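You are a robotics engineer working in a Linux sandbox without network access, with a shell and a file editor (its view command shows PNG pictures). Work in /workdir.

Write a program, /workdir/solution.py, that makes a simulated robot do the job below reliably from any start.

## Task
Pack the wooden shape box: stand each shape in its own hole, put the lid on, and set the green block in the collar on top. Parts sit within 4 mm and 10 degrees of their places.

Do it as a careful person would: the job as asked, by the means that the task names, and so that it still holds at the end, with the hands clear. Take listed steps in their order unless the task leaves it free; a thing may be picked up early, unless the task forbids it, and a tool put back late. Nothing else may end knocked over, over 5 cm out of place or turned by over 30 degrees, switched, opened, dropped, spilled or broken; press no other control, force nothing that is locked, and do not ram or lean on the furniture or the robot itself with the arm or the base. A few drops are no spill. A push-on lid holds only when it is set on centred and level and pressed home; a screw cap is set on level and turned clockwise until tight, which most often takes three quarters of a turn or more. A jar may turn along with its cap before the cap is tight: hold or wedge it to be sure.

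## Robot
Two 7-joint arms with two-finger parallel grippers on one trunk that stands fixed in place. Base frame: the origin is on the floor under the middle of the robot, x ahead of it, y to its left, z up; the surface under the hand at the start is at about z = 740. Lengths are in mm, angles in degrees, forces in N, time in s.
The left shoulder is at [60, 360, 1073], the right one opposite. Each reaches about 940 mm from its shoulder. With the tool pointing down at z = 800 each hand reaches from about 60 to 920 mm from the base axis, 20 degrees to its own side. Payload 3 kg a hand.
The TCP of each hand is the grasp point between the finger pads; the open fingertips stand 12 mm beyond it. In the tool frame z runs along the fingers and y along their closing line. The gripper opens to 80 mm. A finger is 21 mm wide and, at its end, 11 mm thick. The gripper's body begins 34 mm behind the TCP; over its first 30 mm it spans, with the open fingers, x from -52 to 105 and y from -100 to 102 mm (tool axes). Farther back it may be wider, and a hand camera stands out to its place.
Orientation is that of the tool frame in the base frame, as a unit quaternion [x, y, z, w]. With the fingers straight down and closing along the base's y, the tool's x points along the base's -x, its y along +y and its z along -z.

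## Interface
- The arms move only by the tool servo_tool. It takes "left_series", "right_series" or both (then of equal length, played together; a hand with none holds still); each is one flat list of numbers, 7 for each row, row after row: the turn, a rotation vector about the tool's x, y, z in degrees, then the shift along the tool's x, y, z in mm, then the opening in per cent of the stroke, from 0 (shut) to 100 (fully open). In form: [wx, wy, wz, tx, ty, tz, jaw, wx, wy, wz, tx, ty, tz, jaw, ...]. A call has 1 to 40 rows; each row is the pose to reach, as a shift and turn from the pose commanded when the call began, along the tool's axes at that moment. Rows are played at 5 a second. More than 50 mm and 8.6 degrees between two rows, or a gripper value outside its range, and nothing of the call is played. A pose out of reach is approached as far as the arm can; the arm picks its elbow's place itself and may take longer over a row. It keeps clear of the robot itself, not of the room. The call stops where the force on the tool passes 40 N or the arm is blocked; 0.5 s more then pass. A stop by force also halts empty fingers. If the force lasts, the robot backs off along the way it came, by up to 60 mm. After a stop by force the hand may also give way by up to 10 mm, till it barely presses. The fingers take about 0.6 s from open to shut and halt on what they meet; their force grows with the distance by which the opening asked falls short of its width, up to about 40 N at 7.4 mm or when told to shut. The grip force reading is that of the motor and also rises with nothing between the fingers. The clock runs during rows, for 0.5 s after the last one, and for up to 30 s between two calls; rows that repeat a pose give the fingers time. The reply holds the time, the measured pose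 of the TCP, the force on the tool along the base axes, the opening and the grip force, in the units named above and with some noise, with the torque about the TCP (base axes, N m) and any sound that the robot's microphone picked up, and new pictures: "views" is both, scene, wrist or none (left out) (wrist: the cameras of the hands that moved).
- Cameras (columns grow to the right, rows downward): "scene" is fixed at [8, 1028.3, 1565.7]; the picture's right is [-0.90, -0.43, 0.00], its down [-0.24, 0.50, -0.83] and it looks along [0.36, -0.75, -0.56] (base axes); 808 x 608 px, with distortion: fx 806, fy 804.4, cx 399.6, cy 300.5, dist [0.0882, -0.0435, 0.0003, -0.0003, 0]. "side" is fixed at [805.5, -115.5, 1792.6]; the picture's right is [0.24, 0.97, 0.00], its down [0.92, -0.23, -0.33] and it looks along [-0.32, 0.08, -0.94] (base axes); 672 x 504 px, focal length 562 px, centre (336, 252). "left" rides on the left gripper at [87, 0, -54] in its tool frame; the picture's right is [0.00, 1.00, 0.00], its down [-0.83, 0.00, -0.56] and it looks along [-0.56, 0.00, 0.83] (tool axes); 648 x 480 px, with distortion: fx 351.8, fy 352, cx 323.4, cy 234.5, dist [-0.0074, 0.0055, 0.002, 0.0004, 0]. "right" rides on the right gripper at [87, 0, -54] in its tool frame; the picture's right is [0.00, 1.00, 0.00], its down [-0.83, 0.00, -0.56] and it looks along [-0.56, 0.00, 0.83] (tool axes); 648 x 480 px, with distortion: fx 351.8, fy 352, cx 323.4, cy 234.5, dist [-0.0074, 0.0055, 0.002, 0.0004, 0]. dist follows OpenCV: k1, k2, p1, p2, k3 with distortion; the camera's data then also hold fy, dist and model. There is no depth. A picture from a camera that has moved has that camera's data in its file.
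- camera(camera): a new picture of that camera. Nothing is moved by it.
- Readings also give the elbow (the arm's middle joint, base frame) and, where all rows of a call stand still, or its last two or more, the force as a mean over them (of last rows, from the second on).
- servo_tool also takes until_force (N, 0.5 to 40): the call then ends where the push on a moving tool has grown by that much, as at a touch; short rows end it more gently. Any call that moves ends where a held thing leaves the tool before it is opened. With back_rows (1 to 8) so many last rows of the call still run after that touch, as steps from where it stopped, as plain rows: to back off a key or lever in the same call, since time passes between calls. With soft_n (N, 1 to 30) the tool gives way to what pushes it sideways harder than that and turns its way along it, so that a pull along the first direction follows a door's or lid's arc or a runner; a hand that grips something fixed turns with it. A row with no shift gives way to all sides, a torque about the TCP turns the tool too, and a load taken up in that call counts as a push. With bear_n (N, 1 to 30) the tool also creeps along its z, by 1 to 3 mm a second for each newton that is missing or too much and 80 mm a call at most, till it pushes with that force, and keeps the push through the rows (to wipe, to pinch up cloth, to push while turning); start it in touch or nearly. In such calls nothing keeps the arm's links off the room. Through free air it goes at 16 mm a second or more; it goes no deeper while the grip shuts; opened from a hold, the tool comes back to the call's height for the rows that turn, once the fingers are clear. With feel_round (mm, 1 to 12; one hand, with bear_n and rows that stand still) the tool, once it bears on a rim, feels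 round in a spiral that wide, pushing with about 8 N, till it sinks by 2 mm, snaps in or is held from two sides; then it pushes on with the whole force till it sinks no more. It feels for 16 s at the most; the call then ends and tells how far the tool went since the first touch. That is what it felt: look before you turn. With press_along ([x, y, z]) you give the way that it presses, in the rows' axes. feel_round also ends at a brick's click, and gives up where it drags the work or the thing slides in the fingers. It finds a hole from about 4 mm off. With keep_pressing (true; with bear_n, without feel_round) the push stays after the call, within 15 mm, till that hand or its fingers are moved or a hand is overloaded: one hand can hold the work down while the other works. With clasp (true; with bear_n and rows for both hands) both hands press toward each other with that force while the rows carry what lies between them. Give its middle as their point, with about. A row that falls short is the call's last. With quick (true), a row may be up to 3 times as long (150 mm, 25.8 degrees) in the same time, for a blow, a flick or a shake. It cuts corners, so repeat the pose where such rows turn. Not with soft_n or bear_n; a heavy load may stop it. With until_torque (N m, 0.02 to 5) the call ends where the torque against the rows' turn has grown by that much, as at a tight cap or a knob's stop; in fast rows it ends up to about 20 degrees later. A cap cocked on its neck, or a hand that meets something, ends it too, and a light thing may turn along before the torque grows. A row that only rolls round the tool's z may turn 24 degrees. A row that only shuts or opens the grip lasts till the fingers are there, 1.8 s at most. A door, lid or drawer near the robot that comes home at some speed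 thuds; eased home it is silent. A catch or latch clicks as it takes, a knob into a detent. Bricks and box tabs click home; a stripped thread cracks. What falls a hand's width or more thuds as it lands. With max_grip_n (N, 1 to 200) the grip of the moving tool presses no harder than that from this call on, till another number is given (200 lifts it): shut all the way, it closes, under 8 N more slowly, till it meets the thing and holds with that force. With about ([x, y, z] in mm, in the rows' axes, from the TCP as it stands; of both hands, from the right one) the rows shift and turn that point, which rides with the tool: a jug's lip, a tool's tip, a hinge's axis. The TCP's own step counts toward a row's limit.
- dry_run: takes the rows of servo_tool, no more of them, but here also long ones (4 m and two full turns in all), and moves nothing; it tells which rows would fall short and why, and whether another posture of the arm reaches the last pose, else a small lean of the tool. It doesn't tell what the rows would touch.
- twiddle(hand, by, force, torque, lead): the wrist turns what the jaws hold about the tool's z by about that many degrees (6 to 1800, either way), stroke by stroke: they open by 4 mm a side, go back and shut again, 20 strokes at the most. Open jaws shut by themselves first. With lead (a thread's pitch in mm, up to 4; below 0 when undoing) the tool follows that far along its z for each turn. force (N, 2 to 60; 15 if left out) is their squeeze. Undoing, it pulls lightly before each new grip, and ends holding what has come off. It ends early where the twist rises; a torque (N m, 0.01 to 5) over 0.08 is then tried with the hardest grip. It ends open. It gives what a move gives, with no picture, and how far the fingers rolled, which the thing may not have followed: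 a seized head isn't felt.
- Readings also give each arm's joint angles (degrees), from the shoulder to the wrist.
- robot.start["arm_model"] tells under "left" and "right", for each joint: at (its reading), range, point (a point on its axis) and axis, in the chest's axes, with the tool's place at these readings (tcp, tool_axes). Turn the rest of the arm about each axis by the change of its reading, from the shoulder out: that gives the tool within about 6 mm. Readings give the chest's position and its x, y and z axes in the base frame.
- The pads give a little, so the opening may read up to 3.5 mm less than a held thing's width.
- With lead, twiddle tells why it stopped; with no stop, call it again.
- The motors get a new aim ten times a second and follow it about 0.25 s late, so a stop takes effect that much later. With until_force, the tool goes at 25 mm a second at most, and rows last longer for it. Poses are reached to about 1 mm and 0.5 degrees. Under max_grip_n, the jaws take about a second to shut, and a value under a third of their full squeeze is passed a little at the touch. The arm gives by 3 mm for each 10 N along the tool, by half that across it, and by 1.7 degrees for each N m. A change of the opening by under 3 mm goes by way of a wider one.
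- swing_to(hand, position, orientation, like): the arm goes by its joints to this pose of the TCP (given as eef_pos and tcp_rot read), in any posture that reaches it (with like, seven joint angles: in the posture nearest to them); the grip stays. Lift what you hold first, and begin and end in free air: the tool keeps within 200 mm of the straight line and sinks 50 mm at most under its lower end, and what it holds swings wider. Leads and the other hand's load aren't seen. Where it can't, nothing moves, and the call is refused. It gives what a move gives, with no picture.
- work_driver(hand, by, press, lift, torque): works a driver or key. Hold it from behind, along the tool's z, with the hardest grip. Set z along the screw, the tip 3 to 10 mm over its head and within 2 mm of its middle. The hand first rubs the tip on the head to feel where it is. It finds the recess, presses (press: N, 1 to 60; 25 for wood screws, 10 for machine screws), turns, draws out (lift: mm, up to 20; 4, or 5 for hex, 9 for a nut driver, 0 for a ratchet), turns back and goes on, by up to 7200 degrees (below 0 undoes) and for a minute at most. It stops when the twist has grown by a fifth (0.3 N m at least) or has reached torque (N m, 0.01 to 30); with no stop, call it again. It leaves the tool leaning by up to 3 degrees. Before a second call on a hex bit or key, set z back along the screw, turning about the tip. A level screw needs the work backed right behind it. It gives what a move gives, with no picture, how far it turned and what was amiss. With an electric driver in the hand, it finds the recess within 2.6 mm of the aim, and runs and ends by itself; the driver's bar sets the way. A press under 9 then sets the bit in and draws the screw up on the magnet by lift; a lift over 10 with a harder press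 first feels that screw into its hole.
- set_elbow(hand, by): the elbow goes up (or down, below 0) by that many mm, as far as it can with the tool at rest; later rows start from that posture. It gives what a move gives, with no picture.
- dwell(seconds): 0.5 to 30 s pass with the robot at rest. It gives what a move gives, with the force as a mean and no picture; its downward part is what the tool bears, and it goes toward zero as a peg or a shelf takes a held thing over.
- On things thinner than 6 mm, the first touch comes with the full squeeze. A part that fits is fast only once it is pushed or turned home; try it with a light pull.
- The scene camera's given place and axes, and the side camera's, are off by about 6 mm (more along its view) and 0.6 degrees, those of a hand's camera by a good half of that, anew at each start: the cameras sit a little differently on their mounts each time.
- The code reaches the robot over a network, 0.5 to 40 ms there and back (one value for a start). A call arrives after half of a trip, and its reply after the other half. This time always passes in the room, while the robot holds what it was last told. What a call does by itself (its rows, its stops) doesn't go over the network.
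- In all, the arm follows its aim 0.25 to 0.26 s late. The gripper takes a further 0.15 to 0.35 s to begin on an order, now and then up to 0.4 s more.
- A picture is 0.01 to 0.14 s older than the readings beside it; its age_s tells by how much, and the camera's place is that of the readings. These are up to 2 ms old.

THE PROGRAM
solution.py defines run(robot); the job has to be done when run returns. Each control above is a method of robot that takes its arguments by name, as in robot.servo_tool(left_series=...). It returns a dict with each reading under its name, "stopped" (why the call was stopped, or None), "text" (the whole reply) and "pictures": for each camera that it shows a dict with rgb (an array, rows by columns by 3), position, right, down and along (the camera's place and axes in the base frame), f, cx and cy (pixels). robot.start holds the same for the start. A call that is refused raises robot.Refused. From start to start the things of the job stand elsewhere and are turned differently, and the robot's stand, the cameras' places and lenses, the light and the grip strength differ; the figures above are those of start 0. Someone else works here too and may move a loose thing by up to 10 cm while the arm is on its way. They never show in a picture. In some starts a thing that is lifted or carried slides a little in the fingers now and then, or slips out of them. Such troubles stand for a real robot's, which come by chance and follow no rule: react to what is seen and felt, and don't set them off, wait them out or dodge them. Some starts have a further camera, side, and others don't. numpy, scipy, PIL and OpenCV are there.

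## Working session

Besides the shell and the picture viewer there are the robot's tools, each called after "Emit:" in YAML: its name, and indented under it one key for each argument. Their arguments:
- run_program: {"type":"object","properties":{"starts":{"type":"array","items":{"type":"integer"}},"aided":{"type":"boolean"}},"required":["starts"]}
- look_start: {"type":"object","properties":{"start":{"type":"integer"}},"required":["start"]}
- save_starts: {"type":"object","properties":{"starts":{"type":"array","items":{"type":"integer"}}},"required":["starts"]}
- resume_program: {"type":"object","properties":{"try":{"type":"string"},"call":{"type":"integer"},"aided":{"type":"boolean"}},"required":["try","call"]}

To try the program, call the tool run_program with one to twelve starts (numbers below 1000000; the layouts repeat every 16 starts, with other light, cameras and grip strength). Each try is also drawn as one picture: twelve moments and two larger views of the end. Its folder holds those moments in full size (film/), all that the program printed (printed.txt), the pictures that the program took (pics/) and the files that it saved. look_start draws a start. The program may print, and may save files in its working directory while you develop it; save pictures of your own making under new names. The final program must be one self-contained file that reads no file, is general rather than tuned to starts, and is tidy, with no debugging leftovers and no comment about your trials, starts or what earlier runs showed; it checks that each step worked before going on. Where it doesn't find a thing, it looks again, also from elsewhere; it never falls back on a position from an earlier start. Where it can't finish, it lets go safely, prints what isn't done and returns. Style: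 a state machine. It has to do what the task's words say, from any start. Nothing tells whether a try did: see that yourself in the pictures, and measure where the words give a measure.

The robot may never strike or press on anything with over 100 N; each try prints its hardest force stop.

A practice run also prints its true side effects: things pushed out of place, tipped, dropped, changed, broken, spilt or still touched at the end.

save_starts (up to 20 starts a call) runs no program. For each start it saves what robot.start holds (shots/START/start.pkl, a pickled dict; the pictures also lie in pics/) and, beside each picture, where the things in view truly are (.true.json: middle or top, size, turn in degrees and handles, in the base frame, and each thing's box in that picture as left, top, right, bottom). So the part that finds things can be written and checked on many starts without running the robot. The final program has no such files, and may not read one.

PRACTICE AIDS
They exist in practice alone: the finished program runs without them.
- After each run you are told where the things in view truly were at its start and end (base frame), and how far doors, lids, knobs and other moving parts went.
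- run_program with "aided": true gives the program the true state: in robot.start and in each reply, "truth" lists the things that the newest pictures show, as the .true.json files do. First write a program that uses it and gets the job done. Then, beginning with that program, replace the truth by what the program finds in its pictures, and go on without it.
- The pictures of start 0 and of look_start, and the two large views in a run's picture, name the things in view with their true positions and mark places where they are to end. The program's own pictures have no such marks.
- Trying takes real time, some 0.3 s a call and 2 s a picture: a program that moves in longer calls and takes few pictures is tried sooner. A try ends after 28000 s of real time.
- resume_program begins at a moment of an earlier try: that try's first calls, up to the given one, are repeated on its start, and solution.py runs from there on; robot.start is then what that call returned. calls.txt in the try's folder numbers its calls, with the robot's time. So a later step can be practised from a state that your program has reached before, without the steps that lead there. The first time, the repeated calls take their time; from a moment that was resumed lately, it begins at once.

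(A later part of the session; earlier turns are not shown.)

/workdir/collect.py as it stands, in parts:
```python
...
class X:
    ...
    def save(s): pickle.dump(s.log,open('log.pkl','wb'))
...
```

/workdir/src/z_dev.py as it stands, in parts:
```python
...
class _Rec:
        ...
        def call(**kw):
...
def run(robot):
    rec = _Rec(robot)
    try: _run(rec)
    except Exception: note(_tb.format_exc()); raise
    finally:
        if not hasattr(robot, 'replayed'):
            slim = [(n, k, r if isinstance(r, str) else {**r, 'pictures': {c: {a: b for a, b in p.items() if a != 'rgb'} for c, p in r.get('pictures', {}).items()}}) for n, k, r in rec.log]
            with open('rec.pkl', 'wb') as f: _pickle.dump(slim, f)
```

```bash
cd /workdir; cat runs/008_start33/printed.txt; tail -5 runs/008_start33/calls.txt; ls runs/008_start33 runs/008_start33/pics; sed -i "s/if not hasattr(robot, 'replayed'):/if getattr(type(robot), 'replayed', None) is not True:/" src/z_dev.py; grep -n "oval" -A9 runs/008_start34/trace.txt | sed -n 12,150p | cut -c1-200
```

```text
Trouble: stopped in row 9 (right hand): the held thing left the tool; the commanded pose is now the measured one
The parallelogram slipped out of the fingers.
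39 137.7 s servo_tool
40 137.9 s dry_run
41 145.0 s servo_tool
42 145.1 s dry_run
43 147.4 s servo_tool
runs/008_start33:
calls.txt
film
film.png
pics
printed.txt
solution.py
trace.txt

runs/008_start33/pics:
000_left.json
000_left.png
000_right.json
000_right.png
000_scene.json
000_scene.png
000_side.json
000_side.png
004_right.json
004_right.png
007_right.json
007_right.png
012_left.json
012_left.png
014_left.json
014_left.png
017_left.json
017_left.png
020_left.json
020_left.png
022_left.json
022_left.png
025_left.json
025_left.png
027_left.json
027_left.png
033_right.json
033_right.png
036_right.json
036_right.png
038_right.json
038_right.png
041_right.json
041_right.png
044_right.json
044_right.png
045_right.json
045_right.png
049_right.json
049_right.png
056_right.json
056_right.png
215:  plan oval left packs 1.87 pick [397.0, 170.0, 775.0, -125.0, -0.0, 0.0] put [531.0, 175.0, 804.0, -90.0, 0.0, 0.0] w 31.3 44.3
216:LOOK oval 162s
217-  #128 l 352.7 [396.5, 169.8, 858.9] w 47.8 F [0.3, -0.4, -0.3] views=wrist 
218-  thing False q 0.26 sup 0.59 n 64 [397.15, 170.5, 759.77, 55.61, 0.0]
219:SEARCH oval 163s
220-  #130 l 357.1 [404.6, 205.7, 926.9] w 79.5 F [1.4, -0.3, -0.3] views=wrist 
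221-  #132 l 361.9 [372.1, 140.8, 926.7] w 79.5 F [0.1, 0.3, -0.1] views=wrist 
222-  #134 l 365.8 [410.7, 161.0, 931.7] w 79.5 F [-0.1, 0.2, 0.5] views=wrist 
223-  holder True [595.11, 174.56, 739.6, -90.2, 0.02]
224:  seated oval False q 0.01 sup 0.11 n 92 [0.2, -2.1, 2.9, 6.7, 0.1]
225:CHOOSE oval 168s
226:  plan oval left packs 1.48 pick [397.0, 170.0, 775.0, -124.0, 0.0, 0.0] put [531.0, 175.0, 804.0, -90.0, -0.0, 0.0] w 31.3 44.3
227:LOOK oval 169s
228-  #136 l 377.1 [396.5, 169.1, 860.9] w 47.7 F [-0.4, -0.2, 0.2] views=wrist 
229-  thing False q 0.26 sup 0.53 n 64 [397.26, 170.5, 759.77, 55.32, 0.0]
230:SEARCH oval 170s
231-  #138 l 381.4 [404.3, 205.1, 927.1] w 79.8 F [-0.5, 0.2, 0.6] views=wrist 
232-  #140 l 386.3 [373.8, 141.5, 926.8] w 79.8 F [-0.4, 0.1, 0.4] views=wrist 
233-  #142 l 390.1 [410.7, 159.7, 932.4] w 79.8 F [-0.1, -0.1, -0.2] views=wrist 
234-  holder True [595.08, 174.59, 739.66, -90.18, 0.02]
235:  seated oval False q 0.03 sup 0.16 n 89 [1.0, -0.9, -1.7, 0.2, 0.3]
236:CHOOSE oval 173s
237:  plan oval left packs 1.49 pick [397.0, 170.0, 775.0, -125.0, 0.0, 0.0] put [531.0, 175.0, 805.0, -90.0, 0.0, 0.0] w 31.3 44.3
238:LOOK oval 173s
239-  #144 l 400.1 [396.9, 168.9, 859.0] w 47.8 F [0.4, 0.2, -0.7] views=wrist 
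240-  thing False q 0.24 sup 0.48 n 64 [397.19, 170.36, 759.77, 54.81, 0.0]
241:SEARCH oval 175s
242-  #146 l 404.6 [405.7, 205.4, 927.4] w 80.0 F [-0.3, 0.3, 0.1] views=wrist 
243-  #148 l 409.5 [371.7, 142.0, 927.3] w 80.0 F [-0.9, -0.1, 0.2] views=wrist 
244-  #150 l 413.3 [410.9, 159.6, 931.8] w 80.0 F [0.1, 0.4, -0.4] views=wrist 
245-  holder True [595.1, 174.27, 739.53, -90.27, 0.05]
246:  seated oval False q 0.03 sup 0.14 n 87 [0.8, -2.0, -0.8, 7.9, 0.2]
247:CHOOSE oval 180s
248:  plan oval left packs 1.49 pick [397.0, 170.0, 775.0, -124.0, 0.0, 0.0] put [531.0, 175.0, 804.0, -90.0, -0.0, 0.0] w 31.3 44.3
249:LOOK oval 180s
250-  #152 l 424.2 [397.6, 169.3, 861.2] w 48.0 F [0.0, -0.7, -0.2] views=wrist 
251-  thing False q 0.25 sup 0.53 n 64 [397.09, 170.21, 759.77, 55.26, 0.0]
252:SEARCH oval 181s
253-  #154 l 428.4 [405.5, 205.5, 925.7] w 79.9 F [0.3, -0.5, 0.4] views=wrist 
254-  #156 l 433.2 [371.7, 142.1, 927.4] w 79.9 F [-0.5, -0.6, -0.7] views=wrist 
255-  #158 l 437.1 [411.5, 158.3, 932.2] w 79.9 F [-0.3, -0.4, 0.0] views=wrist 
256-  holder True [594.88, 174.59, 739.84, -90.22, 0.02]
257:  seated oval False q 0.04 sup 0.19 n 88 [0.9, -2.5, -0.9, 10.2, 0.5]
258:CHOOSE oval 184s
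259:  plan oval left packs 1.49 pick [397.0, 170.0, 775.0, -124.0, 0.0, 0.0] put [531.0, 175.0, 805.0, -90.0, -0.0, -0.0] w 31.3 44.3
260:LOOK oval 184s
261-  #160 l 446.7 [396.6, 169.8, 860.2] w 47.7 F [0.3, 0.1, -0.2] views=wrist 
262-  thing False q 0.29 sup 0.59 n 64 [397.22, 170.21, 759.77, 55.59, 0.0]
263:SEARCH oval 185s
264-  #162 l 450.7 [405.5, 206.6, 926.6] w 79.7 F [-0.8, 0.3, -0.9] views=wrist 
265-  #164 l 455.5 [372.4, 140.7, 927.6] w 79.7 F [-0.2, -0.2, 0.1] views=wrist 
266-  #166 l 459.4 [411.0, 160.3, 932.7] w 79.7 F [0.3, -0.1, 0.3] views=wrist 
267-  holder True [594.79, 174.47, 739.74, -90.18, 0.02]
268:  seated oval False q 0.01 sup 0.07 n 88 [0.2, -0.5, -0.9, -4.1, 0.1]
269:CHOOSE oval 189s
270:  plan oval left packs 1.49 pick [397.0, 170.0, 775.0, -125.0, 0.0, 0.0] put [531.0, 175.0, 805.0, -90.0, -0.0, -0.0] w 31.3 44.3
271:LOOK oval 190s
272-  #168 l 469.8 [396.3, 168.5, 859.4] w 47.8 F [0.4, 0.5, -0.7] views=wrist 
273-  thing False q 0.29 sup 0.59 n 64 [397.13, 170.27, 759.77, 54.69, 0.0]
274:SEARCH oval 191s
275-  #170 l 474.1 [404.9, 205.6, 927.8] w 79.8 F [0.5, -0.9, -0.2] views=wrist 
276-  #172 l 478.9 [373.5, 141.6, 925.5] w 79.8 F [-0.5, 0.7, -0.2] views=wrist 
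277-  #174 l 482.8 [409.9, 159.5, 932.3] w 79.8 F [0.1, 0.6, 0.2] views=wrist 
278-  holder True [595.22, 174.45, 739.43, -90.24, 0.08]
279:  seated oval False q 0.04 sup 0.19 n 88 [0.7, -2.3, -1.2, 8.7, 0.5]
280:CHOOSE oval 195s
281-  plan hexagon right packs 3.31 pick [729.0, -140.0, 775.0, -2.0, 0.0, -0.0] put [531.0, 111.0, 804.0, 30.0, -0.0, -0.0] w 33.18 46.18
282-LOOK hexagon 196s
283-  #176 l 491.0 [380.6, 479.0, 1032.4] w 79.8 F [0.0, 0.0, 0.2] 
284-  #178 r 496.8 [728.7, -139.9, 859.4] w 47.9 F [0.7, 1.0, -0.2] views=wrist 
285-  thing True q 0.78 sup 0.78 n 60 [730.12, -139.14, 759.78, 3.86, 0.0]
286-  plan hexagon right packs 0.12 pick [730.0, -139.0, 775.0, 4.0, -0.0, -0.0] put [531.0, 111.0, 804.0, 30.0, -0.0, -0.0] w 33.18 46.18
287-GRASP hexagon 197s
288-  #179 r 499.8 [729.3, -138.8, 804.7] w 46.0 F [0.1, -0.9, 0.5] views=wrist 
289-  #180 r 503.1 [731.5, -139.5, 774.6] w 46.0 F [-0.5, -0.5, 0.1] until_force=6 
```

```bash
cd /workdir; cat > pic.py <<'EOF'
"""pic.py RUN call [call...]: montage of the wrist pictures of these calls -> v/a.png"""
import sys,re,glob,numpy as np
from PIL import Image
def files(run):
    fs=sorted(f for f in glob.glob(run+'/pics/*.png') if not f.split('/')[-1].startswith('000'))
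    calls=[int(re.match(r'\s*#(\d+)',l).group(1)) for l in open(run+'/trace.txt') if 'views=wrist' in l]
    return dict(zip(calls,fs))
if __name__=='__main__':
    m=files(sys.argv[1]); ims=[np.array(Image.open(m[int(c)]))[...,:3] for c in sys.argv[2:]]
    n=min(len(ims),2 if len(ims)<=4 else 3)
    while len(ims)%n: ims.append(0*ims[0])
    Image.fromarray(np.vstack([np.hstack(ims[i:i+n]) for i in range(0,len(ims),n)])).save('v/a.png')
EOF
python3 pic.py runs/008_start34 128 130 132 134
```

```text
(no output)
```

View /workdir/v/a.png

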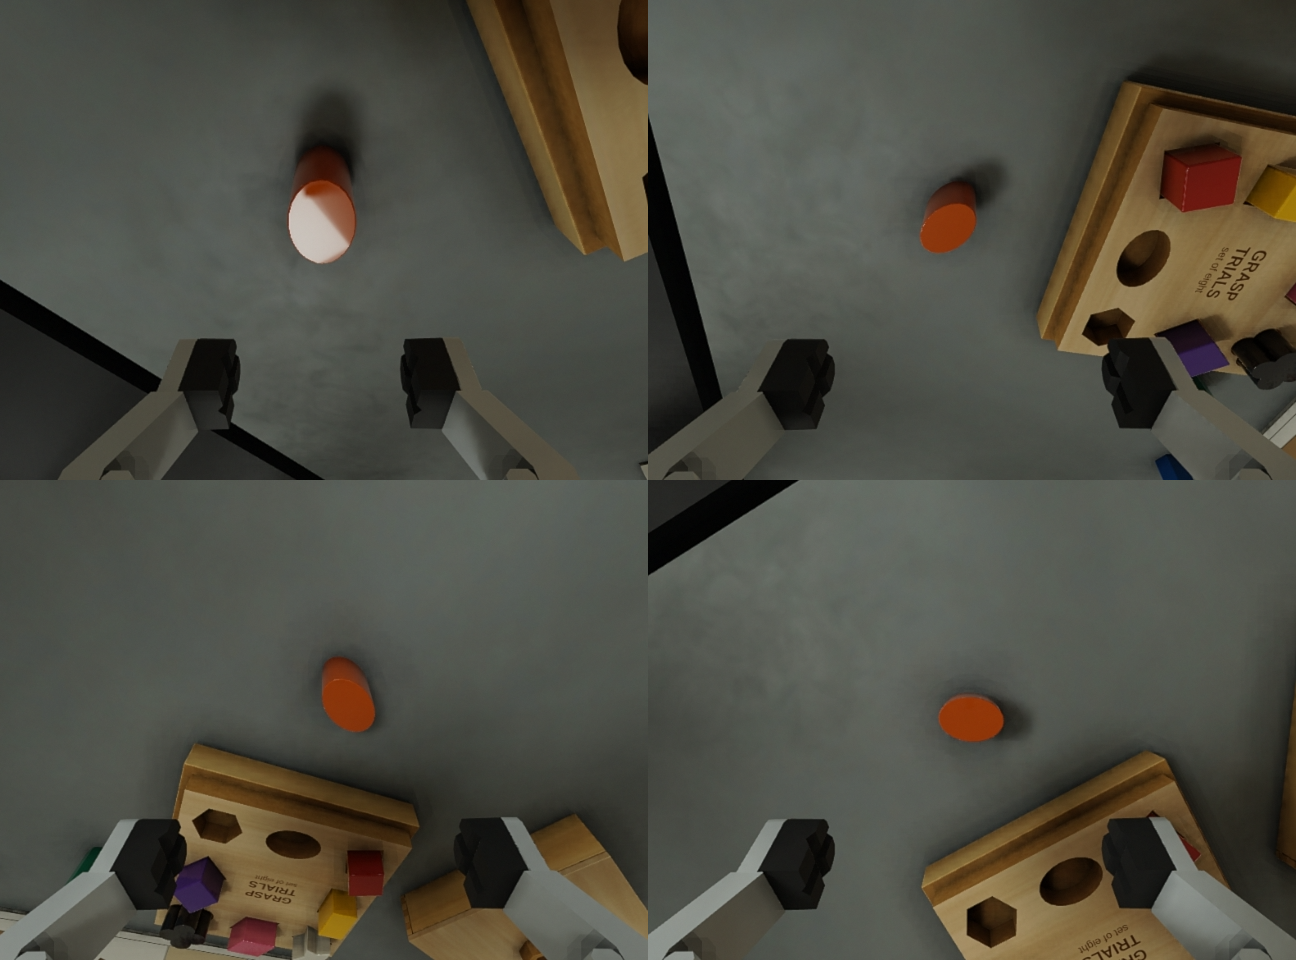

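```bash
cd /workdir; grep -n "TROUBLE" -B12 -A45 runs/008_start36/trace.txt | cut -c1-190; for r in 34 35 36; do echo $r; grep -E "until_force=9|feel_round|hold 0\.[0-6]|False|^SEARCH|PUT_A" runs/008_start$r/trace.txt | grep -v oval| cut -c1-170; done
```

```text
237-  #134 r 381.8 [380.0, -480.4, 1030.4] w 80.1 F [-0.7, 0.3, 0.4] 
238-  #136 l 387.5 [677.1, 15.6, 860.0] w 55.9 F [-0.1, 0.2, 0.1] views=wrist 
239-  thing True q 0.97 sup 0.97 n 64 [678.42, 15.65, 759.76, 18.9, 0.0]
240-  plan rectangle left packs 14.1 pick [678.0, 16.0, 775.0, -26.0, 0.0, -0.0] put [595.0, 239.0, 805.0, -135.0, 0.0, -0.0] w 43.41 56.41
241-GRASP rectangle 168s
242-  #137 l 391.6 [677.8, 17.5, 804.5] w 55.9 F [0.2, -0.5, -0.1] views=wrist 
243-  #138 l 394.9 [679.0, 15.3, 774.7] w 55.9 F [-1.1, -0.4, 0.1] until_force=6 
244-  #139 l 396.9 [679.0, 15.2, 774.8] w 42.5 F [0.3, 0.6, 0.3] 
245-  #140 l 399.2 [679.1, 15.9, 860.1] w 42.5 F [0.3, 0.1, 0.3] views=wrist 
246-  hold 0.9 moved [0.1, 0.1, 0.1, -0.0, -0.1, -0.4]
247-CARRY rectangle 169s
248-  #142 l 404.5 [594.0, 237.3, 862.9] w 0.0 F [0.6, 0.4, 1.0] views=wrist stopped in row 23 (left hand): the held thing left the tool; the commanded pose is now the measured one
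249:TROUBLE stopped in row 23 (left hand): the held thing left the tool; the commanded pose is now the measured one
250-RECOVER rectangle 169s
251-  #143 l 406.1 [593.1, 237.3, 914.9] w 0.0 F [0.4, 0.1, -0.2] 
252-CHOOSE rectangle 169s
253-SEARCH rectangle 169s
254-  #145 l 410.9 [575.2, 279.0, 927.6] w 79.7 F [0.0, 0.6, -1.0] views=wrist 
255-  #147 l 415.7 [557.2, 210.8, 929.4] w 79.7 F [0.3, 0.0, 0.4] views=wrist 
256-  #149 l 419.5 [612.7, 234.7, 935.8] w 79.7 F [-0.1, 0.2, -0.6] views=wrist 
257-  holder True [594.6, 175.37, 739.02, -90.19, 0.06]
258-  seated rectangle False q 0.11 sup 0.21 n 114 [-0.4, -2.3, 1.4, -2.3, 0.4]
259-  tumbled 1 0.84 [604.08, 242.85, 807.5, 136.49, 0.54]
260-CHOOSE rectangle 181s
261-  plan rectangle left packs 0.73 pick [604.0, 243.0, 822.0, -44.0, 0.0, 1.0] put [595.0, 239.0, 804.0, -90.0, 0.0, 0.0] w 37.8 50.8
262-LOOK rectangle 181s
263-  #151 l 434.9 [603.7, 242.5, 908.2] w 50.5 F [0.5, 0.5, -0.1] views=wrist 
264-  thing True q 0.83 sup 0.83 n 64 [604.22, 243.0, 807.5, 136.46, 0.54]
265-  plan rectangle left packs 0.21 pick [604.0, 243.0, 822.0, -44.0, 0.0, 1.0] put [595.0, 239.0, 804.0, -90.0, 0.0, 0.0] w 37.8 50.8
266-GRASP rectangle 182s
267-  #152 l 437.4 [603.4, 241.8, 851.0] w 50.5 F [0.3, 0.1, -0.1] views=wrist 
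268-  #153 l 440.4 [604.7, 243.8, 824.1] w 50.5 F [0.7, -1.1, -0.2] until_force=6 
269-  #154 l 441.9 [604.7, 243.8, 824.2] w 37.1 F [0.0, -0.3, -0.1] 
270-  #155 l 444.3 [605.1, 245.1, 907.2] w 37.1 F [-0.5, 0.3, 0.1] views=wrist 
271-  hold 1.0 moved [-0.4, 0.2, -0.0, 0.0, 0.0, -0.8]
272-CARRY rectangle 183s
273-  #157 l 448.1 [593.8, 238.0, 863.6] w 37.1 F [0.4, 0.3, 0.3] views=wrist 
274-  hold 0.97 moved [0.1, -0.2, -0.1, 0.0, 0.0, 0.1]
275-  holder True [595.24, 175.2, 738.86, -90.14, 0.14]
276-INSERT rectangle 183s
277-  #158 l 450.3 [595.0, 239.7, 831.4] w 37.1 F [-0.8, -0.8, -0.1] views=wrist 
278-  hold 1.0 moved [0.3, -0.0, -0.1, -0.0, 0.0, 0.3]
279-  holder True [595.1, 175.27, 739.02, -90.14, 0.19]
280-  #159 l 454.1 [595.9, 239.8, 806.3] w 37.1 F [0.1, -0.8, 0.6] until_force=5 stopped in row 11 (left hand): the force on the tool changed by as much as was asked; the commanded pose now 
281-RELEASE rectangle 184s
282-  #160 l 455.6 [595.9, 239.7, 806.3] w 44.8 F [-0.3, -0.6, -0.1] 
283-  #161 l 457.1 [595.9, 239.5, 830.2] w 44.8 F [0.8, -0.2, -0.3] 
284-  #162 l 458.6 [594.4, 239.0, 886.8] w 80.0 F [0.2, -0.1, -0.1] views=wrist 
285-  holder True [594.76, 175.43, 739.21, -90.19, 0.15]
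286-  seated rectangle True q 0.85 sup 0.85 n 40 [0.1, 0.6, -0.8, -0.0, 0.5]
287-CHOOSE rectangle 185s
288-SEARCH lid 185s
289-  #164 l 463.7 [380.1, 480.8, 1027.4] w 80.0 F [-0.4, 0.0, 0.0] 
290-  #166 r 466.6 [455.6, -220.8, 1027.7] w 80.1 F [0.0, 0.5, 0.8] views=wrist 
291-  #168 r 469.2 [654.5, -199.8, 1038.7] w 80.1 F [-0.3, -0.9, -0.2] views=wrist 
292-  #170 r 473.1 [379.0, -480.6, 1029.5] w 80.1 F [0.3, -0.2, 0.0] 
293-  #172 l 475.2 [495.7, 440.9, 1050.7] w 80.0 F [0.4, -0.6, -0.5] views=wrist 
294-  #174 l 478.2 [654.6, 228.4, 1042.2] w 80.0 F [-0.4, -0.4, 0.1] views=wrist 
34
  hold 0.5 moved [0.1, 0.1, -0.0, -0.0, -0.0, 0.4]
  seated clover False q 0.06 sup 0.79 n 48 [-0.0, 1.1, 1.0, 0.4, 0.1]
SEARCH clover 144s
  #90 l 260.8 [593.7, 238.8, 821.2] w 23.0 F [-0.7, -0.4, 0.9] until_force=9 stopped in row 3 (left hand): the force on the tool changed by as much as was asked; the comm
  #91 l 264.0 [594.3, 239.1, 804.0] w 23.0 F [0.5, 0.3, 1.1] bear_n=8 feel_round=4 stopped in row 3 (left hand): it sank and bears again, or is held from two sides; the c
  hold 0.65 moved [-0.1, 0.2, 0.0, 0.1, -0.0, -0.6]
  seated diamond False q 0.19 sup 0.80 n 44 [-0.2, 1.5, 0.7, 0.7, 1.4]
SEARCH diamond 155s
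  thing False q 0.26 sup 0.59 n 64 [397.15, 170.5, 759.77, 55.61, 0.0]
  thing False q 0.26 sup 0.53 n 64 [397.26, 170.5, 759.77, 55.32, 0.0]
  thing False q 0.24 sup 0.48 n 64 [397.19, 170.36, 759.77, 54.81, 0.0]
  thing False q 0.25 sup 0.53 n 64 [397.09, 170.21, 759.77, 55.26, 0.0]
  thing False q 0.29 sup 0.59 n 64 [397.22, 170.21, 759.77, 55.59, 0.0]
  thing False q 0.29 sup 0.59 n 64 [397.13, 170.27, 759.77, 54.69, 0.0]
35
  #114 l 318.4 [531.8, 239.1, 805.2] w 27.8 F [0.4, 1.2, -0.1] until_force=9 stopped in row 6 (left hand): the force on the tool changed by as much as was asked; the comm
  hold 0.68 moved [0.4, -0.2, 0.1, 0.0, 0.1, -0.1]
36
  hold 0.61 moved [0.6, -0.0, -0.0, 0.1, -0.0, -0.7]
  hold 0.0 moved [0.1, -0.1, -0.0, 0.2, -0.0, 0.4]
  hold 0.0 moved [0.2, -0.1, -0.0, 0.2, -0.0, 0.1]
SEARCH rectangle 169s
  seated rectangle False q 0.11 sup 0.21 n 114 [-0.4, -2.3, 1.4, -2.3, 0.4]
SEARCH lid 185s
  seated lid False q 0.16 sup 0.16 n 509 [1.2, 3.5, 0.0, -1.3, 4.7]
```

```bash
cd /workdir; grep -n "hold 0.0" -B3 runs/008_start36/trace.txt | cut -c1-150;  grep -n -E "seated (clover|diamond) False" -B2 runs/008_start34/trace.txt | cut -c1-150; grep map runs/008_start36/trace.txt; sed -n 294,312p runs/008_start36/trace.txt | cut -c1-150
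```

```text
218-  hold 0.61 moved [0.6, -0.0, -0.0, 0.1, -0.0, -0.7]
219-CARRY star 157s
220-  #127 r 357.5 [657.9, 241.0, 865.3] w 37.4 F [-0.8, 0.4, 0.1] views=wrist 
221:  hold 0.0 moved [0.1, -0.1, -0.0, 0.2, -0.0, 0.4]
222-  holder True [595.07, 175.3, 739.84, -90.03, 0.12]
223-INSERT star 159s
224-  #128 r 361.2 [656.7, 239.1, 833.3] w 37.4 F [-0.8, -0.6, -0.1] views=wrist 
225:  hold 0.0 moved [0.2, -0.1, -0.0, 0.2, -0.0, 0.1]
114-  #73 l 222.6 [659.9, 110.4, 886.5] w 79.6 F [0.4, 0.4, -0.4] views=wrist 
115-  holder True [595.03, 174.79, 738.96, -90.19, 0.02]
116:  seated clover False q 0.06 sup 0.79 n 48 [-0.0, 1.1, 1.0, 0.4, 0.1]
--
177-  #107 l 302.1 [594.6, 111.8, 884.9] w 80.0 F [0.1, -0.8, -0.2] views=wrist 
178-  holder True [595.3, 175.13, 739.12, -90.16, 0.13]
179:  seated diamond False q 0.19 sup 0.80 n 44 [-0.2, 1.5, 0.7, 0.7, 1.4]
  map star [770.0, -100.0, 760.0, 29.0, 0.0]
  map parallelogram [655.0, -117.0, 760.0, 10.0, 0.0]
  map clover [500.0, -10.0, 760.0, 11.0, 0.0]
  map rectangle [679.0, 16.0, 760.0, 18.0, 0.0]
  map diamond [401.0, -240.0, 760.0, 13.0, 0.0]
  map square [493.0, -125.0, 760.0, 75.0, 0.0]
  map oval [578.0, -46.0, 760.0, 126.0, 0.0]
  map hexagon [392.0, -36.0, 760.0, 8.0, 0.0]
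  map lid None
  map green block [687.0, -233.0, 760.0, 24.0, 0.0]
  map box [595.0, 175.0, 740.0, -90.0, 0.0]
  map leaflet [777.0, 224.0, 743.0, -10.0, 90.0]
  map ball in its dish [852.0, -199.0, 740.0, 0.0, 0.0]
  #174 l 478.2 [654.6, 228.4, 1042.2] w 80.0 F [-0.4, -0.4, 0.1] views=wrist 
  #176 l 481.0 [458.8, 149.8, 1023.1] w 80.0 F [0.3, 0.6, -0.1] views=wrist 
  seated lid False q 0.16 sup 0.16 n 509 [1.2, 3.5, 0.0, -1.3, 4.7]
CHOOSE lid 204s
INSPECT lid 204s
  #178 l 503.5 [584.5, 186.8, 943.3] w 80.0 F [0.1, -0.6, 0.2] views=wrist 
  #180 l 507.3 [613.1, 179.1, 943.1] w 80.0 F [-0.3, -0.1, 0.2] views=wrist 
  holder True [594.83, 175.35, 738.94, -90.17, 0.15]
  seated star True q 0.86 sup 0.86 n 80 [-0.2, 0.3, -0.0, -0.3, 0.2]
  seated parallelogram True q 0.89 sup 0.89 n 71 [-1.0, 0.8, 0.4, -0.4, 1.2]
  seated clover True q 0.83 sup 0.83 n 84 [0.6, 0.8, -0.2, 0.8, 0.9]
  seated rectangle True q 0.85 sup 0.85 n 79 [-0.9, 0.9, 0.1, -0.1, 0.4]
  seated diamond True q 0.91 sup 0.91 n 64 [1.6, 0.1, -1.0, 0.2, 0.5]
  seated square True q 0.83 sup 0.83 n 76 [-0.1, -0.6, -0.3, -0.7, 1.0]
  seated oval True q 0.91 sup 0.91 n 76 [-0.9, 0.0, 0.1, -0.9, 0.3]
  seated hexagon True q 0.88 sup 0.88 n 66 [0.8, 0.9, -0.3, 0.8, 1.0]
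CHOOSE lid 210s
  plan lid left packs 2.51 pick [452.0, 460.0, 803.0, 32.0, 0.0, 0.0] put [595.0, 175.0, 832.0, -135.0, 0.0, 0.0] w 48.74 61.74
LOOK lid 211s
```

```bash
cd /workdir; python3 - <<'EOF'
from pic import *
a=files('runs/008_start36');b=files('runs/008_start34')
ims=[np.array(Image.open(f))[...,:3] for f in (a[127],a[128],b[73],b[107],a[10],a[14])]
Image.fromarray(np.vstack([np.hstack(ims[i:i+2]) for i in (0,2,4)])).save('v/a.png')
EOF
```

```text
(no output)
```

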